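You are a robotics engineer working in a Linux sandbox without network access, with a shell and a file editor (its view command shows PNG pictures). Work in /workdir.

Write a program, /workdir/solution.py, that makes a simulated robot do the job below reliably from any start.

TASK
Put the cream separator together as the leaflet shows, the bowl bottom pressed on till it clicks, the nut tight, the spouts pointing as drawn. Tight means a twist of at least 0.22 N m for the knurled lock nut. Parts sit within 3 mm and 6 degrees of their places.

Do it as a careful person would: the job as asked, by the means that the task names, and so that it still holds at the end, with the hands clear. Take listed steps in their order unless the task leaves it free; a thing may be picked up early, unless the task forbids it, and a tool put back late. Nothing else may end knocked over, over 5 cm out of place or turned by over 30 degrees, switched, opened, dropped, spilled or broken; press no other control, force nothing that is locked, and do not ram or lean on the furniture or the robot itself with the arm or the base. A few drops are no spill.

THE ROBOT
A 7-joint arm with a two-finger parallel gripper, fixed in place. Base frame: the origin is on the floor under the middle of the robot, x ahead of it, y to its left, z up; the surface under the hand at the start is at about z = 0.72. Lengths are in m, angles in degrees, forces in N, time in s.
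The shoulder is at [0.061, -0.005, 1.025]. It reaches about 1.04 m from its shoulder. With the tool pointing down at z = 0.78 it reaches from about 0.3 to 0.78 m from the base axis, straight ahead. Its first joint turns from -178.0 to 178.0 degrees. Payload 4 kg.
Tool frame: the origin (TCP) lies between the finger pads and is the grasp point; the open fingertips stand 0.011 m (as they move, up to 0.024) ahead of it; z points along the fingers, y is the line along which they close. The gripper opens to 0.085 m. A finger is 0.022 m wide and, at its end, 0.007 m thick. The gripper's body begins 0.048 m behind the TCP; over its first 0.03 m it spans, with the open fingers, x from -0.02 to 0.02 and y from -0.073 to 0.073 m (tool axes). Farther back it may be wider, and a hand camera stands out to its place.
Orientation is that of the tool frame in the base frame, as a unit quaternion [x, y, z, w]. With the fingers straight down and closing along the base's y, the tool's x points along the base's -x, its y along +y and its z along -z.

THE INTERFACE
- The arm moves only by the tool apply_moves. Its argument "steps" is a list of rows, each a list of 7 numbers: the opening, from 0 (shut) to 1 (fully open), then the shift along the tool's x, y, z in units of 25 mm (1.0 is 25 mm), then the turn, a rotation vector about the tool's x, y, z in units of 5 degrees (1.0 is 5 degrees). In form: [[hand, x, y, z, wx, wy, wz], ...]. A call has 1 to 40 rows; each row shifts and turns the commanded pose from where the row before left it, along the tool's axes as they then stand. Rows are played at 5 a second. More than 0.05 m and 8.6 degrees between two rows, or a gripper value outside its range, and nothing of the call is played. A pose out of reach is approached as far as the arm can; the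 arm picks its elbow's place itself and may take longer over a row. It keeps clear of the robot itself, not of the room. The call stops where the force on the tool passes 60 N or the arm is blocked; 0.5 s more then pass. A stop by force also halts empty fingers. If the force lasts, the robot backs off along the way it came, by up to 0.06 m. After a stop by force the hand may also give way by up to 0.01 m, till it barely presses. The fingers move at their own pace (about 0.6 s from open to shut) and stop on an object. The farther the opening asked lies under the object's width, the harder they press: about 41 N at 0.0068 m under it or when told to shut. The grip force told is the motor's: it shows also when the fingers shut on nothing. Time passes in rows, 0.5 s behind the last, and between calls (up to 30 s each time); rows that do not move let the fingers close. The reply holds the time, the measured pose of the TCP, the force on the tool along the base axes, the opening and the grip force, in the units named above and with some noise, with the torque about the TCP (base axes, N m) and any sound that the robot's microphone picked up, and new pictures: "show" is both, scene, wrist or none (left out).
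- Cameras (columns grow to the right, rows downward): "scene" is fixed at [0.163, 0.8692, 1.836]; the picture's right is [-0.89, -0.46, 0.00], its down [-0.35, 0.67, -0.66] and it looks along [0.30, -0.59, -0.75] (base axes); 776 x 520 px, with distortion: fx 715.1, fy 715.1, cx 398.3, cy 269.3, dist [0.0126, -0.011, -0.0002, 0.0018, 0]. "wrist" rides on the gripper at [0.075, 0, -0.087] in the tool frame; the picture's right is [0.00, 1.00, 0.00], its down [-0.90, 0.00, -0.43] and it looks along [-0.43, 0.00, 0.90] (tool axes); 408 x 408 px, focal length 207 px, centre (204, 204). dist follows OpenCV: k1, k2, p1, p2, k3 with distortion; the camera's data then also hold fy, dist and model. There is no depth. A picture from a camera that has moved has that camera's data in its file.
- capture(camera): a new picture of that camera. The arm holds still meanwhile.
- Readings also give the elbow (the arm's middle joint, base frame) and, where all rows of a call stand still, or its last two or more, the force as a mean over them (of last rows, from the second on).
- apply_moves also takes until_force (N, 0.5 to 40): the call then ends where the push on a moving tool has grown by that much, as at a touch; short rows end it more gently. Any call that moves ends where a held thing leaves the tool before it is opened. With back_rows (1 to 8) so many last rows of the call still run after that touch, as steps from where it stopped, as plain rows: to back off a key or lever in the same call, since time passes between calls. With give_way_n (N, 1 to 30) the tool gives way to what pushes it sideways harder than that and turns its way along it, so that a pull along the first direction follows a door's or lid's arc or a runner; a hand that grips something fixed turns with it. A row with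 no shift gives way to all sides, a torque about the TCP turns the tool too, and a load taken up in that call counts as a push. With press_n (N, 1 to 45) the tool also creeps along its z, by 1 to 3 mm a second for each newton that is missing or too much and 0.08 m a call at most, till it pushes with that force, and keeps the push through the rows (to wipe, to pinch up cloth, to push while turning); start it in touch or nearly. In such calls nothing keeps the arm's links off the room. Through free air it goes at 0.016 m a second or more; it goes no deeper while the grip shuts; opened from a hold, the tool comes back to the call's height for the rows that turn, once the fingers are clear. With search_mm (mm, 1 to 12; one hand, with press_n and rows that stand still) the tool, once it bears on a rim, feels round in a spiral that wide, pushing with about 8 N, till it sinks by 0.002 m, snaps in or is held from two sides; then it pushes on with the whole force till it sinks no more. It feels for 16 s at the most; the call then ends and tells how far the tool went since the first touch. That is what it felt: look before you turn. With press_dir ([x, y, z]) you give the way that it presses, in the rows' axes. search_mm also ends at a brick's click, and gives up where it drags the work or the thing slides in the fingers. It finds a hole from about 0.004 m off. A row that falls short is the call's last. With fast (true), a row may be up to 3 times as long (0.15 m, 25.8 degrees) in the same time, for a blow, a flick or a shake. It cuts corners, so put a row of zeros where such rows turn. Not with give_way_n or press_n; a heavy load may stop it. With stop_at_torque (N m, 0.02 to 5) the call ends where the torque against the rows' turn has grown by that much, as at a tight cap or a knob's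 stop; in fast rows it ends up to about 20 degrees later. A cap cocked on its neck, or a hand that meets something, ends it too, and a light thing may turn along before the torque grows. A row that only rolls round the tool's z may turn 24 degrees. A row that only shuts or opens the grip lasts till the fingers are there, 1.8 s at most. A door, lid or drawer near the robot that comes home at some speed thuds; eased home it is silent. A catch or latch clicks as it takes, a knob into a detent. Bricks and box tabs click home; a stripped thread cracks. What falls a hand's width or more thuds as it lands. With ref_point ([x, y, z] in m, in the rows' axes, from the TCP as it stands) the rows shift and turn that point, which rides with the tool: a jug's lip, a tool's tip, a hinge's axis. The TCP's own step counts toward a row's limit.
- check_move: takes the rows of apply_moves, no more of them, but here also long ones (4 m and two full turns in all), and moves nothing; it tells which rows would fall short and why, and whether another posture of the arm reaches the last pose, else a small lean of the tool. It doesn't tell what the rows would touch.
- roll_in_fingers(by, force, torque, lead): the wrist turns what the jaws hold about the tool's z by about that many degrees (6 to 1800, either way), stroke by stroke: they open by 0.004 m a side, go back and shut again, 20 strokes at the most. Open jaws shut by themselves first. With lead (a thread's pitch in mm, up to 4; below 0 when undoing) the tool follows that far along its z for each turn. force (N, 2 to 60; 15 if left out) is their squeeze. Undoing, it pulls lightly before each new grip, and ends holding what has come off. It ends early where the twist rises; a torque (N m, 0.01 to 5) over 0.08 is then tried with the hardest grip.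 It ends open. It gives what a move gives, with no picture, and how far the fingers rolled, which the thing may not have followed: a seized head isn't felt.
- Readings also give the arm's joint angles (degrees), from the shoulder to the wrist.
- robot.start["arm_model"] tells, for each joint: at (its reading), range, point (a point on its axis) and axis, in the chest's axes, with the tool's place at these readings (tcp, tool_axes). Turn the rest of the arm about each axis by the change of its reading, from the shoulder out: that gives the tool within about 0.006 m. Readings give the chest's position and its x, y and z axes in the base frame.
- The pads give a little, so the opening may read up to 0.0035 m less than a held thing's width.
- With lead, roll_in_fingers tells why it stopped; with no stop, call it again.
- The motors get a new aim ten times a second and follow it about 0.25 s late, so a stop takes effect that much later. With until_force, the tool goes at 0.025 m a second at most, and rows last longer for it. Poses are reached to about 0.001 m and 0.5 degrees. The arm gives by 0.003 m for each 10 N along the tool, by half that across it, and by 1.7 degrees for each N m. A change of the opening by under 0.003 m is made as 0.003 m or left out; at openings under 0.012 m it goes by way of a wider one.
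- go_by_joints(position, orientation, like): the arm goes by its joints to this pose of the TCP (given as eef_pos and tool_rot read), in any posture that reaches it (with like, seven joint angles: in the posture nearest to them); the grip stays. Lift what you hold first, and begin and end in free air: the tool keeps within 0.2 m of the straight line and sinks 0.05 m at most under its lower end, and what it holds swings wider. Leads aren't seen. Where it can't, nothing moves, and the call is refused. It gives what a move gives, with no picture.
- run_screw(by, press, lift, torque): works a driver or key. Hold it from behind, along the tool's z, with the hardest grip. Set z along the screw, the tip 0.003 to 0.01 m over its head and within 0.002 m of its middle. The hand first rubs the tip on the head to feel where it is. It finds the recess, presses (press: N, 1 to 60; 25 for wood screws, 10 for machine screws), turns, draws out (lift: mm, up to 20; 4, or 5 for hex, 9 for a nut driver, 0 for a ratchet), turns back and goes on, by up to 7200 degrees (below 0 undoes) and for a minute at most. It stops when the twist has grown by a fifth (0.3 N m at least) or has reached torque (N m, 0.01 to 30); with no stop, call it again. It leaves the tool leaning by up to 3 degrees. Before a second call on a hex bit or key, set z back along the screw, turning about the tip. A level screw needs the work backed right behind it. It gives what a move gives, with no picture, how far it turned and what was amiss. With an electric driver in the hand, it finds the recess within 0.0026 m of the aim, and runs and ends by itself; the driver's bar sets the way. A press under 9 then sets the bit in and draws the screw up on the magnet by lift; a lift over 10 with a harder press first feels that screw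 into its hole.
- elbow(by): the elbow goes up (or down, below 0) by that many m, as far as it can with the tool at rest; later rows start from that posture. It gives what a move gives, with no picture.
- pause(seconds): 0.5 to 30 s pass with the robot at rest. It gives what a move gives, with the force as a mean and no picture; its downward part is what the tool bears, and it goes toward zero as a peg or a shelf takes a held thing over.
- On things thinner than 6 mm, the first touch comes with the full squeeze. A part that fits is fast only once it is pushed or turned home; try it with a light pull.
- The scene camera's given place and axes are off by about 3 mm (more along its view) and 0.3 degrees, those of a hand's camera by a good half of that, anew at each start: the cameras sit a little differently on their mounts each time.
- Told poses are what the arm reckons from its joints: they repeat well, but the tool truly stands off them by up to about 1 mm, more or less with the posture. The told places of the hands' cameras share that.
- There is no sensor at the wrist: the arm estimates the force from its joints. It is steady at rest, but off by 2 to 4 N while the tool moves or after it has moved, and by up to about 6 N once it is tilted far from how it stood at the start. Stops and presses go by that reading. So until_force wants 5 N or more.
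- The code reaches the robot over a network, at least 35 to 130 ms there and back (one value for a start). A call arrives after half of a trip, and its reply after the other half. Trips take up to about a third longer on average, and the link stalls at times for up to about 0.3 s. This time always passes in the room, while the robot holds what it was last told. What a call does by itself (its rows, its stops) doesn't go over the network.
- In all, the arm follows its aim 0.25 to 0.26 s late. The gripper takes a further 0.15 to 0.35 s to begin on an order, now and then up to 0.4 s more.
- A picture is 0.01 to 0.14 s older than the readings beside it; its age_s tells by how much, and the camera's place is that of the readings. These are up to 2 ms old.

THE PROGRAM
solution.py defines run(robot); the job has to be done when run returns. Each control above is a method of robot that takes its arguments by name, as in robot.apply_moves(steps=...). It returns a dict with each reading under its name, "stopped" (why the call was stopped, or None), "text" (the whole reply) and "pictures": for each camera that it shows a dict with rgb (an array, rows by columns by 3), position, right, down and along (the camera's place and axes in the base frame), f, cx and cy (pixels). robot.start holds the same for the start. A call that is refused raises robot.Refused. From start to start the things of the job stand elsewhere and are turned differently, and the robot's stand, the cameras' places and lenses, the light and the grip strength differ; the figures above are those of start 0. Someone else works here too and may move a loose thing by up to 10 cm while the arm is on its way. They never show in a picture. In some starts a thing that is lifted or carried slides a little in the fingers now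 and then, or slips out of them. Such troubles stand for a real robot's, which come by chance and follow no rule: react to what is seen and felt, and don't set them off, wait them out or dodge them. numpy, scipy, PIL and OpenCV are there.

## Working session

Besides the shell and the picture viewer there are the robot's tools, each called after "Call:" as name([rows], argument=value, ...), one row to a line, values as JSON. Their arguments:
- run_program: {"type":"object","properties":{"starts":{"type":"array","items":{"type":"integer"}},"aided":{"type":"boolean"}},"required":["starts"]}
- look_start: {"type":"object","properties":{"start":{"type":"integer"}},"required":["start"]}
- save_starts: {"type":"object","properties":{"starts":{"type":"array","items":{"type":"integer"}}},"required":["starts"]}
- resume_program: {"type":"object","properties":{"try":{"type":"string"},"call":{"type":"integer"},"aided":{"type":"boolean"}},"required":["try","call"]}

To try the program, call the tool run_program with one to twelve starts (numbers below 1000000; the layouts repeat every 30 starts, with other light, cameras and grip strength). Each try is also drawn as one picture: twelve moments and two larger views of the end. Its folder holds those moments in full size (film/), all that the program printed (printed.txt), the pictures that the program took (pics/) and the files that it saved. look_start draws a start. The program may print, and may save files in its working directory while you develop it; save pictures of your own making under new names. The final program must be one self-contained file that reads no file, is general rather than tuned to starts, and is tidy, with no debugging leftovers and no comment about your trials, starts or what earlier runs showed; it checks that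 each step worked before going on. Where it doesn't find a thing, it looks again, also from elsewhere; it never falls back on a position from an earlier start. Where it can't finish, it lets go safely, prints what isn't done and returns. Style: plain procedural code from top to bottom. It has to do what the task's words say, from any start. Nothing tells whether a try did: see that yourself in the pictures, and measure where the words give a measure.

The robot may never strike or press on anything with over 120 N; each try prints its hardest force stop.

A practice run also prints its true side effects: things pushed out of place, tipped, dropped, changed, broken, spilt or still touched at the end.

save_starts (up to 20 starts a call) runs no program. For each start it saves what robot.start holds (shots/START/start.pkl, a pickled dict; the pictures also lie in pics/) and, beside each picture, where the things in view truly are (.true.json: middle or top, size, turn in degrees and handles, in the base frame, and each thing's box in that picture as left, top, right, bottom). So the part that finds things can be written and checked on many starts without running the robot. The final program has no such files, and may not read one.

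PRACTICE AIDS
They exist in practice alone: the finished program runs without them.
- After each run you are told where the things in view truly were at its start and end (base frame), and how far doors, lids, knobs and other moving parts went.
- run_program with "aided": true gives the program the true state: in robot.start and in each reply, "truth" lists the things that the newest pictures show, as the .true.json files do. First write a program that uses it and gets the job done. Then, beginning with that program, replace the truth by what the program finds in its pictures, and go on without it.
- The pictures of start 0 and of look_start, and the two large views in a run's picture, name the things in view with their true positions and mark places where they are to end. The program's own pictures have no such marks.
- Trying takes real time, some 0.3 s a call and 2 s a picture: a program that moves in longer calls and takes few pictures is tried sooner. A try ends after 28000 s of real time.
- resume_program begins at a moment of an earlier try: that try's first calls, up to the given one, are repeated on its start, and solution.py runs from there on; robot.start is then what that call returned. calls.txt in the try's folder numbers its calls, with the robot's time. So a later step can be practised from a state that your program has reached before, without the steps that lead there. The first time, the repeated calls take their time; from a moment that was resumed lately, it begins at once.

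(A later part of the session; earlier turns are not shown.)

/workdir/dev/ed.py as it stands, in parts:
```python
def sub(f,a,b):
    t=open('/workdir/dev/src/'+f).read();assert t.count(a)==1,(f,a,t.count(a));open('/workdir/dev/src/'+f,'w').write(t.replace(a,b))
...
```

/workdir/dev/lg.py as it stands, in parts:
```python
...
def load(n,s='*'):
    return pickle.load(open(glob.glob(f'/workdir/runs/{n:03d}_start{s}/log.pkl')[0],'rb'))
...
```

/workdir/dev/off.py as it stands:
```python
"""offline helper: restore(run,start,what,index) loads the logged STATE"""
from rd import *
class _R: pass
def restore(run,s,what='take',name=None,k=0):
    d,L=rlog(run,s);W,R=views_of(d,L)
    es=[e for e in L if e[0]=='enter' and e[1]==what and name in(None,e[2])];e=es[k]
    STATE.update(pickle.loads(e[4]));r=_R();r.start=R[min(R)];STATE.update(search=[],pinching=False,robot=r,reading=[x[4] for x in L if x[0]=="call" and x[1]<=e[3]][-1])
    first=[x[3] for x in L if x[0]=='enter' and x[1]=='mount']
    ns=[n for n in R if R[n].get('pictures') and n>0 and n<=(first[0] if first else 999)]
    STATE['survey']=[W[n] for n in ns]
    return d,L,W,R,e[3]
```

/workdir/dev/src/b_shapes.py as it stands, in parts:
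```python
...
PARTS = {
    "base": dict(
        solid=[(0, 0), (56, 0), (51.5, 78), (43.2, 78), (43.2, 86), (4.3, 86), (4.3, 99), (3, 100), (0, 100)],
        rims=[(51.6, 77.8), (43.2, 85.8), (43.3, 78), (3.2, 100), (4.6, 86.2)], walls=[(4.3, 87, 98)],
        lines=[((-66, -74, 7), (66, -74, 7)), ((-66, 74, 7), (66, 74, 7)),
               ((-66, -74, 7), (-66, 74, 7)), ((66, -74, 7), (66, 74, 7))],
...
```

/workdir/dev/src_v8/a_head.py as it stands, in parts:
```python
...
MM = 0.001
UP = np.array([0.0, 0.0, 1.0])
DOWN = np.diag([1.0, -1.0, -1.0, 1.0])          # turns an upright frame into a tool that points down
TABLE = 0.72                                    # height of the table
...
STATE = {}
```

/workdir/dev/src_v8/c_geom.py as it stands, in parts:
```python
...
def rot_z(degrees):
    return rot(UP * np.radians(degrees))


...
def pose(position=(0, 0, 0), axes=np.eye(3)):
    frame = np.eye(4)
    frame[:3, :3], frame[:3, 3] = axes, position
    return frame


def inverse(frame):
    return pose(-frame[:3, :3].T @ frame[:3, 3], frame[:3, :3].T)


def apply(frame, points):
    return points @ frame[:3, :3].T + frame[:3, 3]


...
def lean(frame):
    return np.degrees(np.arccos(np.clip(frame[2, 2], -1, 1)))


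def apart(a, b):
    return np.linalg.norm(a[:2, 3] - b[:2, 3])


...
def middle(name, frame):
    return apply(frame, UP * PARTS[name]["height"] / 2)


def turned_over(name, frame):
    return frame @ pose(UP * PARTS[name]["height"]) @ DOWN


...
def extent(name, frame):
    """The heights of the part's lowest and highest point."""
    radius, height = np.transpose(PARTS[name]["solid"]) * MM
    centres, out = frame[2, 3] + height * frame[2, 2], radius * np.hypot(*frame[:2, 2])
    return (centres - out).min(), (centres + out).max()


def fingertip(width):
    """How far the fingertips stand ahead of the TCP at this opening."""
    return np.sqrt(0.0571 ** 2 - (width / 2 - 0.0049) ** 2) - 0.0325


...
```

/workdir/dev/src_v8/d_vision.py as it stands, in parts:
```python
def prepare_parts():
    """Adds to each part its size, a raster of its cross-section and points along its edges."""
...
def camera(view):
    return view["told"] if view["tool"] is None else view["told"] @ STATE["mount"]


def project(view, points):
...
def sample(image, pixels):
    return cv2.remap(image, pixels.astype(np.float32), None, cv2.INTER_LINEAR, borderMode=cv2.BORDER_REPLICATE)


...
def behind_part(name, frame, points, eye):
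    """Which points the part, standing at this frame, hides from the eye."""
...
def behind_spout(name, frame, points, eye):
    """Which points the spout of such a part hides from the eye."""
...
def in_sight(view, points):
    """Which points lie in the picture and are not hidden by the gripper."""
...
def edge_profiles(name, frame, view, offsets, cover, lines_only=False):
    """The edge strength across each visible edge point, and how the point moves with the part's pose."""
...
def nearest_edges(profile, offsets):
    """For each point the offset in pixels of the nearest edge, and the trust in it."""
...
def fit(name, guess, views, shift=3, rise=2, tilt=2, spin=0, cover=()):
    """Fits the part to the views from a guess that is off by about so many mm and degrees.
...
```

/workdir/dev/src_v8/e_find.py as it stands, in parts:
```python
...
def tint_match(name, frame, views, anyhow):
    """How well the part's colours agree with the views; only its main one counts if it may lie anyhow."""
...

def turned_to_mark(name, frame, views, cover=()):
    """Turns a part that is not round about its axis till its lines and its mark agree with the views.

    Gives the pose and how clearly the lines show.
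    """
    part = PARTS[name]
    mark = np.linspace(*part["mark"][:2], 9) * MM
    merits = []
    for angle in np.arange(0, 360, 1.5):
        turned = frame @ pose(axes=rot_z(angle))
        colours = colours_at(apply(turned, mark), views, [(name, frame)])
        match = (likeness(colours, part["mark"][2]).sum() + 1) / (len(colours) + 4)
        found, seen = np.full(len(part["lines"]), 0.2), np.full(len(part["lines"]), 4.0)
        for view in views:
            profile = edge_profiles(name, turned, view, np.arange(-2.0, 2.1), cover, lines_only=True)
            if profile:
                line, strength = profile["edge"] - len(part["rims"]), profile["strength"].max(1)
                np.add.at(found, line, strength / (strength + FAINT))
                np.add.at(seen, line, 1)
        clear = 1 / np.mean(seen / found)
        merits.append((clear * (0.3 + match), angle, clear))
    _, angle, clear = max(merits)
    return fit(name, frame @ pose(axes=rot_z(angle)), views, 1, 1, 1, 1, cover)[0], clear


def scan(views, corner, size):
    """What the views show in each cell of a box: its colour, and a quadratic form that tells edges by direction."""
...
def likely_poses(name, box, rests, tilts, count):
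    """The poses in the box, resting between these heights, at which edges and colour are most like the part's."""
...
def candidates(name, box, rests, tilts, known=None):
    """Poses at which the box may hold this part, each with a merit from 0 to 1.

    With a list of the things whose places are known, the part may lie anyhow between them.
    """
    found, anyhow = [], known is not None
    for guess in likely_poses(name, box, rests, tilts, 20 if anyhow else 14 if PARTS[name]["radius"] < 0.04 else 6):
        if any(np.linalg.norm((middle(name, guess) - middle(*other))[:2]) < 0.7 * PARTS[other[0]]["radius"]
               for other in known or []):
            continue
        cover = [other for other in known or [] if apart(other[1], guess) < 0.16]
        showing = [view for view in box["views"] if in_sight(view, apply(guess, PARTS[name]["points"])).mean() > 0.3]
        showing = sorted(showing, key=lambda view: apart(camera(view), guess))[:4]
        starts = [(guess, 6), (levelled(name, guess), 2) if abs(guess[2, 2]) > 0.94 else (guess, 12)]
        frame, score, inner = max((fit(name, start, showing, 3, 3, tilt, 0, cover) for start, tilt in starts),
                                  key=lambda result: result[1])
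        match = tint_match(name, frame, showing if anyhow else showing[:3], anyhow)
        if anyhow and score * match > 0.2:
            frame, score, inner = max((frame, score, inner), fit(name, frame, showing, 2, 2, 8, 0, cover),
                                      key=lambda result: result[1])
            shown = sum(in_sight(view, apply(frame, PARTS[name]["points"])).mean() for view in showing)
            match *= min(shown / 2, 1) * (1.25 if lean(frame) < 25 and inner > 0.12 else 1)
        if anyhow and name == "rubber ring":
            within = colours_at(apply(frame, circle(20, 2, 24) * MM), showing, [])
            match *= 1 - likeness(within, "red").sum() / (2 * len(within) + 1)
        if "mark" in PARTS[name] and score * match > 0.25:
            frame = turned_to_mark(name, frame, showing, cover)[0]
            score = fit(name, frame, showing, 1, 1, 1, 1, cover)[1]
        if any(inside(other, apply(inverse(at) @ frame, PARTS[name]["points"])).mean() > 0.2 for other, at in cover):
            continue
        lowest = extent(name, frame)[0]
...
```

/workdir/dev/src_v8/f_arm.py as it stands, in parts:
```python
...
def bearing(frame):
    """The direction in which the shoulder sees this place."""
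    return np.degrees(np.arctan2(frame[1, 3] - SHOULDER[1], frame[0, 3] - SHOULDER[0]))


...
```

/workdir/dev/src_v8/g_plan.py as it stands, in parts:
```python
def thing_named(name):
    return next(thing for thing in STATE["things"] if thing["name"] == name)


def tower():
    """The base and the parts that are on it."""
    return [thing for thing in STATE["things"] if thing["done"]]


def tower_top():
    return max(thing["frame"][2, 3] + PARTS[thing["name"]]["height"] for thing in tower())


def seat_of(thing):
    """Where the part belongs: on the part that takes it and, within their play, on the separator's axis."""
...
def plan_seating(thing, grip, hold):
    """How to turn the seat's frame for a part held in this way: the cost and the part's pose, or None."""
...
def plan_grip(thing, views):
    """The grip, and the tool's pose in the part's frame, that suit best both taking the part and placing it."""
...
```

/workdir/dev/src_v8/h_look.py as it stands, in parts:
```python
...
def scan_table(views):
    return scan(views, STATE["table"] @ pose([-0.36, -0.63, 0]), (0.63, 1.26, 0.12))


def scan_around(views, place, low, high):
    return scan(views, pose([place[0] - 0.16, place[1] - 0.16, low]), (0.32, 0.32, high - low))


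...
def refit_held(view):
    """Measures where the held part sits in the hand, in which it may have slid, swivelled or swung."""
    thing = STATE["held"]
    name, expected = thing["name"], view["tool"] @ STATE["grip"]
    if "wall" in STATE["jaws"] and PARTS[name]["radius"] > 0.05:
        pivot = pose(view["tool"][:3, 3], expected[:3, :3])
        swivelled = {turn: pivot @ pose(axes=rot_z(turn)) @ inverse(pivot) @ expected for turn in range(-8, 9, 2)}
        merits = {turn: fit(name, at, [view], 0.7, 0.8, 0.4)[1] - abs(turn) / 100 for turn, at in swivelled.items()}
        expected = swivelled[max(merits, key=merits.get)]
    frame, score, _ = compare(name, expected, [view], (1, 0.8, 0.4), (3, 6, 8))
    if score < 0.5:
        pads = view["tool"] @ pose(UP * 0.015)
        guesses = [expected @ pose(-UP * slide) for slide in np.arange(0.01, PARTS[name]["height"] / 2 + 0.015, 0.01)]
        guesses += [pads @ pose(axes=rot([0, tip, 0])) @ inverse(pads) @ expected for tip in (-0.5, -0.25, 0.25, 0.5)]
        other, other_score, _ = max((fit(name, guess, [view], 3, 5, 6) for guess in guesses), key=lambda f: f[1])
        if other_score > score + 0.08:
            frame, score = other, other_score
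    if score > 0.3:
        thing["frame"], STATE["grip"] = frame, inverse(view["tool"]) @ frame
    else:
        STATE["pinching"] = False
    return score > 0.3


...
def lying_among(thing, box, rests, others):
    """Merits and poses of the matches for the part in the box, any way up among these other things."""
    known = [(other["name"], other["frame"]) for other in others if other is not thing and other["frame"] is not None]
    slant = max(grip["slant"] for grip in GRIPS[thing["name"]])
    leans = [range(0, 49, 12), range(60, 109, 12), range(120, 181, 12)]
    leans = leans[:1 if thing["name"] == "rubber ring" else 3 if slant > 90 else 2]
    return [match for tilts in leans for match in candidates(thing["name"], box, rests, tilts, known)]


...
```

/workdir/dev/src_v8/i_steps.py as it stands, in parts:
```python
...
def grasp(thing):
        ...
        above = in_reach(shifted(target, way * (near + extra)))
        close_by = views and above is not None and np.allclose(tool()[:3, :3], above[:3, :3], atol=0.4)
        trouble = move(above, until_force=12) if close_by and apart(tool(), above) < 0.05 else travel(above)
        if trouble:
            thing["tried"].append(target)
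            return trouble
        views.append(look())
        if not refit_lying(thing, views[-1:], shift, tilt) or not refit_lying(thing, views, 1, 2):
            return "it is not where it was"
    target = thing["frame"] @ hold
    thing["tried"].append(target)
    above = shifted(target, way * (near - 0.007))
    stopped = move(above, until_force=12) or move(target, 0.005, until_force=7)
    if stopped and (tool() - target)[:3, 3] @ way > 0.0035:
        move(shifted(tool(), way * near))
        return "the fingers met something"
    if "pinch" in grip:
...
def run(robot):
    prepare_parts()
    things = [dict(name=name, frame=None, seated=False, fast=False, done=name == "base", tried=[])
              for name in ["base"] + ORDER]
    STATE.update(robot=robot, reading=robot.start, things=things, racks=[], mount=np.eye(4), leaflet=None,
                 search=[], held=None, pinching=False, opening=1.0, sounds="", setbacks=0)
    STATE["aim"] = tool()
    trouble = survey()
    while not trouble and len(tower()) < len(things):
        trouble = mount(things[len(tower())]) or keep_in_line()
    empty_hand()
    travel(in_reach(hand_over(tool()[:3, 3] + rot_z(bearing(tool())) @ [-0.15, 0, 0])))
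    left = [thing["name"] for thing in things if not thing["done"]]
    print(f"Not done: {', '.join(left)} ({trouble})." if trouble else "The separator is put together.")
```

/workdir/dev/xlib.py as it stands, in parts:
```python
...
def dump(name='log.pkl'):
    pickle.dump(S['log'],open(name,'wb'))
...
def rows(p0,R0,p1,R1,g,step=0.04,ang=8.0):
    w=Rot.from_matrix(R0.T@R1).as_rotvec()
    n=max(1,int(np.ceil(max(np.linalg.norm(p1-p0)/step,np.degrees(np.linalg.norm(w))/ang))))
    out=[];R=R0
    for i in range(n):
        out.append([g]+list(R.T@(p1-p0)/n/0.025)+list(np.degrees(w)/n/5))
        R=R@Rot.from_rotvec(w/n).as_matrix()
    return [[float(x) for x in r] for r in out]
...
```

```bash
cd /workdir/dev; cat > pinsets.py <<'P'
"""every search for the pin in the logs: views, box, rests; saved with the true pose"""
from off import *
P=pickle.load(open('pins.pkl','rb'));out=[]
def sets(run,s,k,true,most=9):
    d,L,W,R,n=restore(run,s,'find_again','tap pin',k);thing=thing_named('tap pin');last=thing['frame'];thing['frame']=None
    m=0;pend=[];got=[]
    for x in L:
        if x[0]=='call':
            m=x[1]
            if m>n and x[4].get('pictures') and 'refused' not in (x[4]['stopped'] or ''): pend.append(m)
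        if m>n and x[0]=='say':
            if x[1].startswith('candidates') and pend:
                if 'tap pin' in x[1]: got.append(pend)
                pend=[]
            if x[1].startswith('find_again'): break
    st={a:b for a,b in STATE.items() if a not in('robot','survey')}
    for ns in got[:most]:
        vs=[W[i] for i in ns];tl_=np.mean([v['tool'][:3,3] for v in vs],0)
        place=tl_+rot_z(bearing(pose(tl_)))@[0.0425,0,0]
        kind='sweep' if len(ns)>5 else 'tower' if min(v['tool'][2,3] for v in vs)>1.12 else 'around'
        out.append(dict(id=f'{run}/{s}/{k}/{ns[-1]}',kind=kind,views=vs,place=place,true=true,state=pickle.dumps(st)));print(out[-1]['id'],kind,np.round(place,2),None if true is None else np.round(middle('tap pin',true),2))
for c in P: sets(*c,P[c],5)
sets(55,222,1,P[(55,222,0)],2);sets(55,239,0,None,7)
pickle.dump(out,open('pinsets.pkl','wb'))
P
python3 pinsets.py; ls -la pinsets.pkl; cat src/c_geom.py | grep -n "^def " 
```

```text
46/60/0/599 around [0.55 0.15 0.96] [0.54 0.1  0.74]
46/60/1/633 around [0.58 0.37 0.93] [0.62 0.33 0.74]
47/100/0/482 around [0.54 0.32 0.93] [0.58 0.3  0.74]
47/100/0/498 sweep [0.58 0.   1.01] [0.58 0.3  0.74]
47/100/0/506 around [0.54 0.3  0.93] [0.58 0.3  0.74]
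55/220/0/526 around [0.6  0.14 0.96] [0.63 0.08 0.74]
55/220/0/542 sweep [0.58 0.   1.  ] [0.63 0.08 0.74]
55/220/0/550 around [0.64 0.03 1.04] [0.63 0.08 0.74]
55/220/0/558 around [0.76 0.27 0.93] [0.63 0.08 0.74]
55/220/0/578 sweep [ 0.64 -0.06  1.  ] [0.63 0.08 0.74]
55/222/0/512 tower [0.66 0.01 1.14] [0.65 0.03 0.97]
55/222/0/522 around [0.67 0.01 1.03] [0.65 0.03 0.97]
55/222/1/539 tower [0.66 0.01 1.14] [0.65 0.03 0.97]
55/222/1/551 around [ 0.62 -0.    1.01] [0.65 0.03 0.97]
55/239/0/598 around [0.4  0.5  0.93] None
55/239/0/614 sweep [0.48 0.17 1.  ] None
55/239/0/622 around [0.34 0.06 0.94] None
55/239/0/640 sweep [0.54 0.1  1.01] None
55/239/0/648 around [ 0.35 -0.16  0.93] None
55/239/0/667 around [0.34 0.03 0.93] None
55/239/0/671 around [ 0.35 -0.27  0.93] None
-rw-r--r-- 1 agent agent 672847849 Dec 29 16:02 pinsets.pkl
1:def rot(vector):
5:def rot_z(degrees):
9:def rotvec(matrix):
13:def pose(position=(0, 0, 0), axes=np.eye(3)):
19:def inverse(frame):
23:def apply(frame, points):
27:def shifted(frame, by):
31:def at_height(frame, height):
35:def wrap(degrees):
39:def heading(frame):
43:def lean(frame):
47:def apart(a, b):
51:def circle(radius, height, count):
56:def middle(name, frame):
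60:def turned_over(name, frame):
64:def levelled(name, frame):
71:def extent(name, frame):
78:def fingertip(width):
83:def hand_boxes(width):
```

```bash
cd /workdir/dev; cat > t60.py <<'P'
from off import *
S=pickle.load(open('pinsets.pkl','rb'));N='tap pin'
def box_of(s):
    STATE.update(pickle.loads(s['state']))
    if s['kind']=='sweep': return scan_table(s['views']),(TABLE,TABLE+0.033),towercover()
    if s['kind']=='around': return scan_around(s['views'],s['place'],TABLE,TABLE+0.14),(TABLE,TABLE+0.033),towercover()
    seat=seat_of(thing_named(N));top=tower_top();low=seat[2,3]-0.003
    return scan_around(s['views'],seat[:3,3],low-0.003,top+0.127),(low,top),[]
def towercover(): return [(t['name'],t['frame']) for t in tower()]
def same(f,t,flip=False): return t is not None and np.linalg.norm(middle(N,f)-middle(N,t))<0.014 and (f[:3,2]@t[:3,2])*(-1 if flip else 1)>0.95
if __name__=='__main__':
  for s in S:
    if s['id'] not in('46/60/0/599','46/60/1/633','47/100/0/482','47/100/0/506','55/220/0/526','55/220/0/550','55/222/0/512','55/222/1/539'): continue
    box,rests,cov=box_of(s);t=s['true']
    G=likely_poses(N,box,rests,range(48,109,12),100)
    r=[(i,'flip' if same(g,t,True) else 'ok') for i,g in enumerate(G) if same(g,t) or same(g,t,True)]
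    sh=sorted([v for v in s['views'] if in_sight(v,apply(t,PARTS[N]['points'])).mean()>0.3],key=lambda v:apart(camera(v),t))[:4]
    f,sc,_=fit(N,t,sh,1,1,1,0,cov)
    print(s['id'],r,'score',round(sc,2),'tint',round(tint_match(N,f,sh,True),2),len(sh),[round(fit(N,G[i],sh,3,3,12,0,cov)[1],2) for i,_ in r])
P
time python3 t60.py
```

```text
46/60/0/599 [(0, 'flip')] score 0.56 tint 1.0 4 [np.float64(0.4)]
46/60/1/633 [(0, 'ok')] score 0.56 tint 1.0 4 [np.float64(0.56)]
47/100/0/482 [(0, 'ok')] score 0.46 tint 1.0 4 [np.float64(0.44)]
47/100/0/506 [(0, 'ok')] score 0.47 tint 1.0 4 [np.float64(0.48)]
55/220/0/526 [(0, 'flip')] score 0.41 tint 1.0 4 [np.float64(0.33)]
55/220/0/550 [(0, 'flip')] score 0.43 tint 1.0 4 [np.float64(0.37)]
55/222/0/512 [] score 0.45 tint 1.0 4 []
55/222/1/539 [] score 0.45 tint 1.0 4 []
real	1m21.578s
user	1m22.473s
sys	0m0.598s
```

```bash
cd /workdir/dev; cat > t61.py <<'P'
from t60 import *
import collections
def per_edge(f,views,cov):
    off=np.arange(-2.5,2.6,0.5);D=collections.defaultdict(list)
    for v in views:
        p=edge_profiles(N,f,v,off,cov)
        if p:
            miss,trust=nearest_edges(p,off)
            for e,b in zip(p['edge'],trust*np.exp(-miss**2)): D[int(e)].append(b)
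    return ' '.join(f'{k}:{np.mean(v):.2f}({len(v)})' for k,v in sorted(D.items()))
T=[]
for s in S:
    if s['id'] in('46/60/0/599','46/60/1/633','47/100/0/482','47/100/0/506','55/220/0/526','55/220/0/550','55/222/0/512','55/222/1/539'):
        STATE.update(pickle.loads(s['state']));T.append((s['id'],s['true'],s['views'],towercover(),STATE['mount']))
for run,s in ((55,220),(55,222),(55,239),(55,274),(55,296),(48,83)):
    d,L,W,R,n=restore(run,s,'lift','tap pin',0);f=thing_named(N)['frame'];ns=[i for i in R if i<n and R[i].get('pictures')][-2:]
    T.append((f'stand{s}',f,[W[i] for i in ns],[],STATE['mount']))
    T.append((f'survey{s}',f,sorted([v for v in STATE['survey'] if in_sight(v,apply(f,PARTS[N]['points'])).mean()>0.3],key=lambda v:apart(camera(v),f))[:4],[],STATE['mount']))
pickle.dump(T,open('pintrue.pkl','wb'))
PARTS[N].update(rims=[(9.6,95.5),(9.4,79.5),(9.8,15),(4.2,0.3),(8.5,97.5)],walls=[(9.6,81,94),(4.2,22,76),(5.2,2,10)],solid=[(0,0),(4,0),(5,3),(5,13),(9.6,13),(9.6,16),(4,21),(4,78),(9.6,80),(9.6,97),(0,97)]);prepare_parts()
for i,t,vs,cov,m in T:
    STATE['mount']=m;f,sc,_=fit(N,t,vs,1,1,1,0,cov);print(i,round(sc,2),per_edge(f,vs,cov))
P
time python3 t61.py
```

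```text
46/60/0/599 0.58 -3:0.62(32) -2:0.74(160) -1:0.88(48) 0:0.51(53) 1:0.44(71) 2:0.24(54) 3:0.51(52) 4:0.44(44)
46/60/1/633 0.55 -3:0.47(32) -2:0.69(160) -1:0.88(48) 0:0.46(53) 1:0.54(72) 2:0.21(56) 3:0.50(46) 4:0.38(44)
47/100/0/482 0.46 -3:0.34(32) -2:0.63(160) -1:0.53(48) 0:0.44(53) 1:0.31(69) 2:0.24(54) 3:0.41(52) 4:0.44(47)
47/100/0/506 0.46 -3:0.25(32) -2:0.65(160) -1:0.49(48) 0:0.43(53) 1:0.33(70) 2:0.20(55) 3:0.43(52) 4:0.47(46)
55/220/0/526 0.41 -3:0.57(32) -2:0.65(120) -1:0.37(38) 0:0.22(40) 1:0.23(61) 2:0.15(44) 3:0.45(46) 4:0.31(24)
55/220/0/550 0.43 -3:0.51(24) -2:0.74(104) -1:0.36(21) 0:0.08(23) 1:0.13(28) 2:0.04(41) 3:0.60(29) 4:0.22(28)
55/222/0/512 0.44 -3:0.47(17) -2:0.46(154) -1:0.69(44) 0:0.21(49) 1:0.45(48) 2:0.48(69) 3:0.64(30) 4:0.24(73)
55/222/1/539 0.43 -3:0.42(17) -2:0.47(154) -1:0.68(44) 0:0.20(49) 1:0.44(48) 2:0.47(69) 3:0.52(34) 4:0.26(73)
stand220 0.48 -2:0.52(54) -1:0.65(24) 0:0.43(44) 1:0.58(24) 2:0.43(38) 4:0.35(40)
survey220 0.49 -3:0.09(8) -2:0.59(67) -1:0.62(24) 0:0.51(37) 1:0.45(23) 2:0.59(75) 3:0.08(24) 4:0.37(31)
stand222 0.52 -2:0.43(40) -1:0.85(24) 0:0.49(46) 1:0.67(24) 2:0.40(36) 4:0.46(40)
survey222 0.47 -3:0.12(8) -2:0.52(46) -1:0.82(12) 0:0.47(23) 1:0.31(10) 2:0.62(71) 3:0.07(24) 4:0.30(20)
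stand239 0.6 -2:0.65(54) -1:0.89(24) 0:0.50(46) 1:0.68(23) 2:0.50(40) 4:0.52(40)
survey239 0.6 -1:0.94(12) 0:0.65(23) 1:0.58(11) 2:0.65(14) 4:0.31(20)
stand274 0.58 -2:0.48(40) -1:0.88(24) 0:0.59(46) 1:0.60(22) 2:0.56(38) 4:0.51(40)
survey274 0.58 -2:0.52(16) -1:0.85(12) 0:0.64(23) 1:0.53(10) 2:0.55(32) 3:0.40(4) 4:0.51(20)
stand296 0.62 -2:0.69(54) -1:0.85(24) 0:0.56(46) 1:0.69(24) 2:0.49(38) 4:0.56(40)
survey296 0.58 -3:0.06(8) -2:0.68(51) -1:0.90(12) 0:0.67(23) 1:0.60(9) 2:0.69(70) 3:0.14(24) 4:0.38(20)
stand83 0.59 -2:0.61(56) -1:0.86(24) 0:0.52(42) 1:0.68(22) 2:0.45(40) 4:0.55(40)
survey83 0.57 -3:0.00(2) -2:0.62(16) -1:0.86(12) 0:0.68(23) 1:0.74(11) 2:0.52(33) 3:0.10(8) 4:0.44(20)
real	0m7.907s
user	0m7.323s
sys	0m1.782s
```

```bash
cd /workdir/dev; cat > t62.py <<'P'
"""collect fitted pin candidates (both ends) of all sets"""
from t60 import *
import multiprocessing as mp
def one(i):
    s=S[i];box,rests,cov=box_of(s);out=[]
    for tilts in (range(0,49,12),range(60,109,12),range(120,181,12)):
        for rank,g in enumerate(likely_poses(N,box,rests,tilts,12)):
            cover=[o for o in cov if apart(o[1],g)<0.3]
            sh=sorted([v for v in s['views'] if in_sight(v,apply(g,PARTS[N]['points'])).mean()>0.3],key=lambda v:apart(camera(v),g))[:4]
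            for a in (g,turned_over(N,g)) if tilts[0]==60 else (g,):
                f,sc,inner=max((fit(N,a,sh,3,3,t,0,cover) for t in (6,12)),key=lambda r:r[1])
                if sc>0.2:
                    f,sc,inner=max((f,sc,inner),fit(N,f,sh,2,2,8,0,cover),key=lambda r:r[1])
                    out.append((rank,f,sc))
    return out
if __name__=='__main__':
    with mp.Pool(2) as p: C=p.map(one,range(len(S)),1)
    pickle.dump(C,open('pincands.pkl','wb'))
P
time timeout 575 python3 t62.py; sed -n 56,77p src/c_geom.py
```

```text
def middle(name, frame):
    return apply(frame, UP * PARTS[name]["height"] / 2)


def turned_over(name, frame):
    return frame @ pose(UP * PARTS[name]["height"]) @ DOWN


def levelled(name, frame):
    """The part turned about its middle, by the least that makes its axis plumb."""
    way = np.cross(frame[:3, 2], UP * np.sign(frame[2, 2]))
    axes = rot(way * np.arcsin(min(np.linalg.norm(way), 1)) / (np.linalg.norm(way) + 1e-9)) @ frame[:3, :3]
    return pose(middle(name, frame) - axes[:, 2] * PARTS[name]["height"] / 2, axes)


def extent(name, frame):
    """The heights of the part's lowest and highest point."""
    radius, height = np.transpose(PARTS[name]["solid"]) * MM
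    centres, out = frame[2, 3] + height * frame[2, 2], radius * np.hypot(*frame[:2, 2])
    return (centres - out).min(), (centres + out).max()


real	8m44.380s
user	16m49.506s
sys	0m3.853s
```

```bash
cd /workdir/dev; cat > t63.py <<'P'
from t60 import *
C=pickle.load(open('pincands.pkl','rb'))
def stands_out(name, frame, views, cover):
    shares = []
    for radius, low, high in PARTS[name]["walls"]:
        axis, darker = apply(frame, np.outer(np.arange(low + 2, high, 4), UP) * MM), []
        for view in views:
            eye = camera(view)[:3, 3]
            side = np.cross(frame[:3, 2], eye - axis[0])
            across = np.array([-radius - 4, -0.6 * radius, 0, 0.6 * radius, radius + 4]) * MM
            points = axis[:, None] + np.outer(across, side / np.linalg.norm(side))
            free = in_sight(view, axis) & ~behind_part(name, frame, points[:, 0], eye)
            for other, place in cover:
                free &= ~behind_part(other, place, axis, eye) & ~behind_spout(other, place, axis, eye)
            light = np.log(sample(view["rgb"], project(view, points)).max(2) + 0.03)[free]
            darker += list(np.clip((light[:, ::4].min(1) - np.median(light[:, 1:4], 1)) / 0.3, 0, 1))
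        shares.append(sum(darker) / (len(darker) + len(axis) / 2))
    return shares
for s,cs in zip(S,C):
    STATE.update(pickle.loads(s['state']));cov=[] if s['kind']=='tower' else towercover();t=s['true'];rows=[]
    for rank,f,sc in cs+([(-1,t,fit(N,t,s['views'][:4],1,1,1,0,cov)[1])] if s['kind']=='tower' else []):
        sh=sorted([v for v in s['views'] if in_sight(v,apply(f,PARTS[N]['points'])).mean()>0.3],key=lambda v:apart(camera(v),f))[:4]
        h=stands_out(N,f,sh,cov);rows.append(('T' if same(f,t) else 'F' if same(f,t,True) else '-',sc,*h,tint_match(N,f,sh,True),lean(f)))
    key=lambda r:-r[1]*np.sqrt(r[2]*r[3])
    sel=sorted([r for r in rows if r[0]=='T'],key=key)[:1]+sorted([r for r in rows if r[0]=='F'],key=key)[:1]+sorted([r for r in rows if r[0]=='-'],key=key)[:2]
    print(s['id'],s['kind'][:3],*[f'{r[0]} {r[1]:.2f} h{r[2]:.2f} s{r[3]:.2f} t{r[4]:.1f} l{r[5]:.0f} |' for r in sel])
P
time python3 t63.py
```

```text
46/60/0/599 aro T 0.56 h0.89 s0.85 t1.0 l89 | F 0.40 h0.89 s0.83 t1.0 l92 | - 0.25 h0.78 s0.35 t1.0 l177 | - 0.27 h0.33 s0.24 t1.0 l154 |
46/60/1/633 aro T 0.56 h0.86 s0.64 t1.0 l89 | F 0.38 h0.89 s0.70 t1.0 l96 | - 0.34 h0.83 s0.39 t0.3 l77 | - 0.33 h0.89 s0.33 t1.0 l123 |
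47/100/0/482 aro T 0.46 h0.30 s0.67 t1.0 l92 | F 0.38 h0.89 s0.79 t1.0 l93 | - 0.24 h0.45 s0.25 t1.0 l160 | - 0.23 h0.44 s0.09 t0.9 l175 |
47/100/0/498 swe T 0.42 h0.28 s0.72 t1.0 l92 | F 0.31 h0.58 s0.70 t1.0 l93 | - 0.27 h0.57 s0.12 t1.0 l165 | - 0.28 h0.29 s0.17 t0.3 l36 |
47/100/0/506 aro T 0.48 h0.26 s0.63 t1.0 l93 | F 0.39 h0.89 s0.79 t0.9 l94 | - 0.25 h0.74 s0.15 t0.2 l164 | - 0.21 h0.67 s0.10 t0.1 l168 |
55/220/0/526 aro T 0.41 h0.20 s0.71 t1.0 l83 | F 0.33 h0.88 s0.73 t0.3 l101 | - 0.25 h0.87 s0.44 t1.0 l124 | - 0.29 h0.29 s0.79 t1.0 l85 |
55/220/0/542 swe - 0.30 h0.68 s0.18 t1.0 l144 | - 0.34 h0.67 s0.15 t0.0 l147 |
55/220/0/550 aro T 0.43 h0.36 s0.82 t1.0 l87 | F 0.37 h0.86 s0.84 t0.3 l93 | - 0.21 h0.80 s0.28 t1.0 l168 | - 0.22 h0.62 s0.04 t0.9 l81 |
55/220/0/558 aro - 0.28 h0.60 s0.15 t1.0 l35 | - 0.27 h0.42 s0.20 t1.0 l156 |
55/220/0/578 swe - 0.26 h0.49 s0.17 t1.0 l155 | - 0.24 h0.63 s0.14 t0.2 l142 |
55/222/0/512 tow T 0.45 h0.00 s0.31 t1.0 l50 | - 0.24 h0.59 s0.51 t1.0 l109 | - 0.26 h0.42 s0.52 t1.0 l69 |
55/222/0/522 aro - 0.27 h0.37 s0.71 t1.0 l86 | - 0.31 h0.24 s0.79 t1.0 l86 |
55/222/1/539 tow T 0.25 h0.35 s0.54 t1.0 l64 | F 0.29 h0.67 s0.61 t1.0 l129 | - 0.22 h0.36 s0.20 t1.0 l162 | - 0.44 h0.00 s0.08 t0.1 l86 |
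55/222/1/551 aro - 0.25 h0.34 s0.79 t1.0 l83 | - 0.23 h0.28 s0.71 t1.0 l86 |
55/239/0/598 aro - 0.27 h0.85 s0.17 t0.3 l145 | - 0.24 h0.73 s0.23 t0.4 l170 |
55/239/0/614 swe - 0.46 h0.57 s0.15 t0.2 l32 | - 0.35 h0.35 s0.13 t0.4 l38 |
55/239/0/622 aro - 0.30 h0.40 s0.29 t1.0 l24 | - 0.29 h0.05 s0.70 t0.3 l86 |
55/239/0/640 swe - 0.42 h0.67 s0.67 t1.0 l109 | - 0.41 h0.67 s0.67 t0.3 l72 |
55/239/0/648 aro - 0.21 h0.20 s0.17 t1.0 l88 | - 0.22 h0.07 s0.12 t1.0 l152 |
55/239/0/667 aro - 0.21 h0.06 s0.54 t1.0 l77 | - 0.20 h0.12 s0.26 t1.0 l130 |
55/239/0/671 aro - 0.21 h0.27 s0.48 t1.0 l70 | - 0.24 h0.35 s0.05 t1.0 l78 |
real	0m8.868s
user	0m8.285s
sys	0m0.866s
```

```bash
cd /workdir/dev; cp -r src src_v9; python3 - <<'P'
from ed import *
sub('src/e_find.py','''def turned_to_mark(''','''def shaft_share(frame, views, cover):
    """The share of the pin's shaft that the views show darker than what lies on both its sides."""
    radius, low, high = PARTS["tap pin"]["walls"][1]
    axis, darker = apply(frame, np.outer(np.arange(low + 2, high, 4), UP) * MM), []
    for view in views:
        eye = camera(view)[:3, 3]
        side = np.cross(frame[:3, 2], eye - axis[0])
        points = axis[:, None] + np.outer([-2, -0.6, 0, 0.6, 2], side / np.linalg.norm(side)) * radius * MM
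        free = in_sight(view, axis) & ~behind_part("tap pin", frame, points[:, 0], eye)
        for other, place in cover:
            free &= ~behind_part(other, place, axis, eye) & ~behind_spout(other, place, axis, eye)
        light = np.log(sample(view["rgb"], project(view, points)).max(2) + 0.03)[free]
        darker += list(np.clip((light[:, ::4].min(1) - light[:, 1:4].min(1)) / 0.4, 0, 1))
    return sum(darker) / (len(darker) + len(axis) / 2)


def turned_to_mark(''')
sub('src/e_find.py','''if apart(other[1], guess) < 0.16]''','''if apart(other[1], guess) < 0.2]''')
sub('src/e_find.py','''else (guess, 12)]
''','''else (guess, 12)]
        starts += [(turned_over(name, guess), 8)] if name == "tap pin" and abs(guess[2, 2]) < 0.6 else []
''')
sub('src/e_find.py','''        if anyhow and name == "rubber ring":''','''        if anyhow and name == "tap pin":
            match *= 0.35 + 1.1 * shaft_share(frame, showing, cover)
        if anyhow and name == "rubber ring":''')
sub('src/h_look.py','''        other, other_score, _ = max((fit(name, guess, [view], 3, 5, 6) for guess in guesses), key=lambda f: f[1])
        if other_score > score + 0.08:
            frame, score = other, other_score
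''','''        to_beat = score + 0.08
        for other, other_score, _ in (fit(name, guess, [view], 3, 5, 6) for guess in guesses):
            between_pads = extent(name, inverse(view["tool"]) @ other)[0] < fingertip(view["width"]) - MM
            if between_pads and other_score > to_beat:
                frame, score, to_beat = other, other_score, other_score
''')
sub('src/h_look.py','''    return [match for tilts in leans for match in candidates(thing["name"], box, rests, tilts, known)]
''','''    return [(merit * 0.7 ** sum(apart(frame, place) < 0.02 for place in thing["missed"]), frame)
            for tilts in leans for merit, frame in candidates(thing["name"], box, rests, tilts, known)]
''')
sub('src/h_look.py','''any way up among these other things."""
''','''any way up among these other things.

    A match counts for less each time that a close look has shown nothing there.
    """
''')
sub('src/i_steps.py','''            return "it is not where it was"''','''            thing["missed"].append(thing["frame"])
            return "it is not where it was"''')
sub('src/i_steps.py','''tried=[])''','''tried=[], missed=[])''')
P
grep -n "def apart" -A3 src/c_geom.py; cat ed.py; cat > t64.py <<'P'
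from t60 import *
import multiprocessing as mp
def one(i):
    s=S[i];box,rests,cov=box_of(s);th=thing_named(N);th['missed']=[];t=s['true']
    m=sorted(lying_among(th,box,rests,[] if s['kind']=='tower' else STATE['things']),key=lambda c:-c[0])
    return s['id'],s['kind'][:3],*[f"{'T' if same(f,t) else 'F' if same(f,t,True) else '-'} {c:.2f} {fmt(f)} |" for c,f in m[:3]]
if __name__=='__main__':
    with mp.Pool(2) as p:
        for r in p.imap(one,[i for i,s in enumerate(S) if len(sys.argv)<2 or s['id'] in sys.argv[1:]]): print(*r,flush=True)
P
time timeout 560 python3 t64.py
```

```text
47:def apart(a, b):
48-    return np.linalg.norm(a[:2, 3] - b[:2, 3])
49-
50-
def sub(f,a,b):
    t=open('/workdir/dev/src/'+f).read();assert t.count(a)==1,(f,a,t.count(a));open('/workdir/dev/src/'+f,'w').write(t.replace(a,b))
def between(f,a,b,new):
    t=open('/workdir/dev/src/'+f).read();i=t.index(a);j=t.index(b,i) if b else len(t);open('/workdir/dev/src/'+f,'w').write(t[:i]+new+t[j:])
46/60/0/599 aro F 0.39 (539.5,55.6,738.6) l91.7 h1.9 | - 0.27 (554.0,96.3,822.1) l154.1 h-25.9 |
46/60/1/633 aro T 0.56 (588.7,370.0,735.9) l88.8 h-2.5 | - 0.33 (643.5,304.1,778.8) l122.8 h-1.5 | - 0.25 (640.7,305.7,830.4) l178.3 h45.3 |
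47/100/0/482 aro T 0.46 (536.5,301.9,738.4) l92.4 h-1.7 | - 0.26 (372.0,270.1,748.7) l16.5 h0.7 |
47/100/0/498 swe T 0.42 (536.3,302.6,737.3) l92.0 h177.8 | - 0.26 (629.5,317.6,821.2) l167.4 h141.0 |
47/100/0/506 aro T 0.48 (536.3,301.4,738.7) l92.6 h-1.3 | - 0.25 (622.7,281.7,822.1) l169.0 h-6.1 |
55/220/0/526 aro
55/220/0/542 swe F 0.36 (645.1,33.2,744.4) l97.6 h173.5 | - 0.30 (846.5,299.9,839.2) l143.6 h-169.6 | - 0.26 (857.4,294.4,822.9) l143.5 h-169.6 |
55/220/0/550 aro - 0.39 (538.3,-128.5,755.3) l41.3 h6.8 | - 0.33 (667.0,43.0,834.2) l165.2 h5.4 | - 0.30 (574.3,32.0,817.3) l179.3 h-74.6 |
55/220/0/558 aro - 0.35 (883.8,157.6,748.1) l23.8 h0.1 | - 0.28 (909.8,107.0,719.3) l35.5 h0.1 | - 0.27 (827.9,323.0,840.6) l156.5 h-29.1 |
55/220/0/578 swe - 0.35 (860.0,315.1,755.1) l19.0 h-179.8 | - 0.29 (828.9,313.9,847.3) l158.5 h-144.5 | - 0.29 (907.9,277.9,724.8) l25.0 h178.9 |
55/222/0/512 tow - 0.26 (689.6,13.5,956.3) l68.5 h-0.1 |
55/222/0/522 aro - 0.52 (623.2,38.7,723.3) l5.3 h-0.1 | - 0.49 (616.3,-8.2,820.3) l175.7 h34.3 | - 0.37 (657.2,106.5,750.3) l11.9 h-1.0 |
55/222/1/539 tow T 0.25 (686.5,18.1,948.4) l63.7 h1.6 |
55/222/1/551 aro - 0.72 (679.6,76.8,811.3) l145.1 h27.0 | - 0.50 (722.7,98.6,747.6) l11.9 h-0.1 | - 0.38 (446.9,91.7,745.9) l21.4 h0.9 |
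55/239/0/598 aro
55/239/0/614 swe - 0.30 (302.4,54.1,737.3) l12.7 h-179.4 |
55/239/0/622 aro - 0.32 (169.7,204.2,731.5) l23.8 h0.5 | - 0.29 (185.8,154.2,719.7) l20.7 h-0.6 |
55/239/0/640 swe - 0.28 (315.8,-142.4,769.3) l108.1 h-177.3 | - 0.28 (298.3,24.0,752.3) l28.6 h-180.0 | - 0.28 (291.0,-144.7,722.2) l80.0 h176.2 |
55/239/0/648 aro - 0.27 (288.4,-3.9,745.5) l17.0 h-0.9 |
55/239/0/667 aro - 0.29 (454.4,92.2,849.1) l168.1 h15.2 | - 0.28 (185.7,-117.5,742.5) l27.2 h0.7 | - 0.26 (264.6,116.0,808.3) l151.5 h23.8 |
55/239/0/671 aro - 0.29 (282.8,-210.1,816.5) l174.1 h19.2 | - 0.26 (211.4,-278.7,753.5) l10.3 h0.0 |Traceback (most recent call last):
  File "<stdin>", line 2, in <module>
  File "/workdir/dev/ed.py", line 2, in sub
    t=open('/workdir/dev/src/'+f).read();assert t.count(a)==1,(f,a,t.count(a));open('/workdir/dev/src/'+f,'w').write(t.replace(a,b))
      ~~~~^^^^^^^^^^^^^^^^^^^^^^^
FileNotFoundError: [Errno 2] No such file or directory: '/workdir/dev/src/src/e_find.py'

real	8m7.743s
user	15m40.364s
sys	0m4.346s
```

```bash
cd /workdir/dev; python3 - <<'P' || exit
from ed import *
sub('e_find.py','''def turned_to_mark(''','''def shaft_share(frame, views, cover):
    """The share of the pin's shaft that the views show darker than what lies on both its sides."""
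    radius, low, high = PARTS["tap pin"]["walls"][1]
    axis, darker = apply(frame, np.outer(np.arange(low + 2, high, 4), UP) * MM), []
    for view in views:
        eye = camera(view)[:3, 3]
        side = np.cross(frame[:3, 2], eye - axis[0])
        points = axis[:, None] + np.outer([-2, -0.6, 0, 0.6, 2], side / np.linalg.norm(side)) * radius * MM
        free = in_sight(view, axis) & ~behind_part("tap pin", frame, points[:, 0], eye)
        for other, place in cover:
            free &= ~behind_part(other, place, axis, eye) & ~behind_spout(other, place, axis, eye)
        light = np.log(sample(view["rgb"], project(view, points)).max(2) + 0.03)[free]
        darker += list(np.clip((light[:, ::4].min(1) - light[:, 1:4].min(1)) / 0.4, 0, 1))
    return sum(darker) / (len(darker) + len(axis) / 2)


def turned_to_mark(''')
sub('e_find.py','''if apart(other[1], guess) < 0.16]''','''if apart(other[1], guess) < 0.2]''')
sub('e_find.py','''else (guess, 12)]
''','''else (guess, 12)]
        starts += [(turned_over(name, guess), 8)] if name == "tap pin" and abs(guess[2, 2]) < 0.6 else []
''')
sub('e_find.py','''        if anyhow and name == "rubber ring":''','''        if anyhow and name == "tap pin":
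            match *= 0.35 + 1.1 * shaft_share(frame, showing, cover)
        if anyhow and name == "rubber ring":''')
sub('h_look.py','''        other, other_score, _ = max((fit(name, guess, [view], 3, 5, 6) for guess in guesses), key=lambda f: f[1])
        if other_score > score + 0.08:
            frame, score = other, other_score
''','''        to_beat = score + 0.08
        for other, other_score, _ in (fit(name, guess, [view], 3, 5, 6) for guess in guesses):
            between_pads = extent(name, inverse(view["tool"]) @ other)[0] < fingertip(view["width"]) - MM
            if between_pads and other_score > to_beat:
                frame, score, to_beat = other, other_score, other_score
''')
sub('h_look.py','''    return [match for tilts in leans for match in candidates(thing["name"], box, rests, tilts, known)]
''','''    return [(merit * 0.7 ** sum(apart(frame, place) < 0.02 for place in thing["missed"]), frame)
            for tilts in leans for merit, frame in candidates(thing["name"], box, rests, tilts, known)]
''')
sub('h_look.py','''any way up among these other things."""
''','''any way up among these other things.

    A match counts for less each time that a close look has shown nothing there.
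    """
''')
sub('i_steps.py','''            return "it is not where it was"''','''            thing["missed"].append(thing["frame"])
            return "it is not where it was"''')
sub('i_steps.py','''tried=[])''','''tried=[], missed=[])''')
P
cat > t64.py <<'P'
import t60,vis,os
from t60 import *
import multiprocessing as mp
_lp=likely_poses
def one(i):
    s=S[i];STATE.update(pickle.loads(s['state']));th=thing_named(N);th['missed']=[];t=s['true']
    fn=f"/tmp/lp_{i}.pkl";cache=pickle.load(open(fn,'rb')) if os.path.exists(fn) and not os.environ.get('FRESH') else {}
    if cache: box,rests=dict(views=s['views']),cache['rests']
    else: box,rests,cov=box_of(s);cache['rests']=rests
    def lp(name,box,rests,tilts,count):
        if tilts not in cache: cache[tilts]=_lp(name,box,rests,tilts,count)
        return cache[tilts]
    vis.likely_poses=lp
    m=sorted(lying_among(th,box,rests,[] if s['kind']=='tower' else STATE['things']),key=lambda c:-c[0]);pickle.dump(cache,open(fn,'wb'))
    return s['id'],s['kind'][:3],*[f"{'T' if same(f,t) else 'F' if same(f,t,True) else '-'} {c:.2f} {fmt(f)} |" for c,f in m[:3]]
if __name__=='__main__':
    with mp.Pool(2) as p:
        for r in p.imap(one,[i for i,s in enumerate(S) if len(sys.argv)<2 or s['id'] in sys.argv[1:]]): print(*r,flush=True)
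P
(OMP_NUM_THREADS=1 python3 t64.py 46/60/0/599 46/60/1/633 47/100/0/482 55/220/0/526 55/220/0/542 55/220/0/550 55/220/0/558 55/222/0/512 55/222/0/522 55/222/1/551 55/239/0/622 55/239/0/640)
```

```text
46/60/0/599 aro T 0.75 (543.7,149.8,736.6) l89.5 h-7.0 |
46/60/1/633 aro T 0.74 (588.7,370.0,735.9) l88.8 h-2.5 | - 0.34 (643.5,304.1,778.8) l122.8 h-1.5 |
47/100/0/482 aro T 0.60 (536.5,301.9,738.4) l92.4 h-1.7 |
55/220/0/526 aro T 0.48 (615.5,124.2,731.8) l83.5 h42.2 | - 0.36 (611.2,137.5,731.2) l84.7 h42.1 |
55/220/0/542 swe T 0.45 (615.5,124.3,732.8) l83.9 h-137.9 | - 0.30 (549.8,-160.8,759.4) l70.5 h-1.0 |
55/220/0/550 aro T 0.55 (614.6,124.9,729.8) l79.5 h37.6 | T 0.53 (616.4,121.1,733.3) l86.4 h41.9 |
55/220/0/558 aro
55/222/0/512 tow - 0.28 (689.6,13.5,956.3) l68.5 h-0.1 |
55/222/0/522 aro - 0.40 (571.4,-115.8,729.7) l92.2 h-3.3 | - 0.35 (725.1,-123.7,733.5) l94.1 h-2.6 | - 0.30 (790.0,-131.5,719.7) l73.5 h-11.2 |
55/222/1/551 aro - 0.34 (585.9,-118.1,721.2) l81.1 h-5.5 | - 0.33 (717.5,-124.2,731.4) l91.9 h7.1 | - 0.28 (555.3,-116.0,735.4) l93.2 h-2.1 |
55/239/0/622 aro
55/239/0/640 swe
```

```bash
cd /workdir/dev; cat > t65.py <<'P'
from t60 import *
for s in S:
    if s['id'] in('55/222/0/512','55/222/0/522'):
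        STATE.update(pickle.loads(s['state']));th=thing_named(N);th['missed']=[];t=s['true'];seat=seat_of(th);low=seat[2,3]-0.003
        box=scan(s['views'],pose([seat[0,3]-0.12,seat[1,3]-0.12,low-0.003]),(0.24,0.24,0.12));rests=(low,low+0.015)
        G=likely_poses(N,box,rests,range(48,109,12),100)
        print(s['id'],[(i,'flip' if same(g,t,True) else 'ok') for i,g in enumerate(G) if same(g,t) or same(g,t,True)],fmt(t),round(shaft_share(t,s['views'],[]),2))
        m=sorted(lying_among(th,box,rests,[]),key=lambda c:-c[0])
        print(*[f"{'T' if same(f,t) else 'F' if same(f,t,True) else '-'} {c:.2f} {fmt(f)} |" for c,f in m[:3]])
d,L,W,R,n=restore(55,220,'find_again',N,0);th=thing_named(N);th['frame']=pickle.load(open('pins.pkl','rb'))[(55,220,0)]
g,h=plan_grip(th,STATE['survey']);print(g,None if g is None else (fmt(h@DOWN),fmt(th['frame']@h@DOWN),plan_seating(th,g,h),))
P
time python3 t65.py; sed -n 78,93p src/c_geom.py
```

```text
55/222/0/512 [] (684.0,13.5,936.1) l50.0 h160.7 0.7

55/222/0/522 [(0, 'ok')] (684.0,13.5,936.1) l50.0 h160.7 0.6
T 0.43 (683.9,13.4,936.1) l49.9 h5.7 | T 0.43 (684.0,13.4,936.1) l50.0 h2.4 | F 0.41 (619.3,40.7,1000.7) l133.2 h-41.1 |
{'width': 8, 'waist': 30, 'depth': 4, 'play': 14, 'slant': 120} ('(-19.9,-7.2,29.4) l105.0 h-160.0', '(617.0,96.0,754.9) l29.1 h106.3', None)
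def fingertip(width):
    """How far the fingertips stand ahead of the TCP at this opening."""
    return np.sqrt(0.0571 ** 2 - (width / 2 - 0.0049) ** 2) - 0.0325


def hand_boxes(width):
    """Pads, finger links and body of the gripper as boxes (low and high corner) in the tool frame."""
    tip, gap = fingertip(width), width / 2
    boxes = [((-0.02, -0.073, -0.1), (0.02, 0.073, -0.053))]
    for half, near, far, back, front in ((0.0112, 0, 0.0075, 0.042, 0), (0.0112, 0, 0.015, 0.05, 0.022),
                                         (0.0135, 0.005, 0.036, 0.075, 0.046)):
        boxes.append(((-half, gap + near, tip - back), (half, gap + far, tip - front)))
        boxes.append(((-half, -gap - far, tip - back), (half, -gap - near, tip - front)))
    return np.array(boxes)


real	0m26.714s
user	0m35.646s
sys	0m1.112s
```

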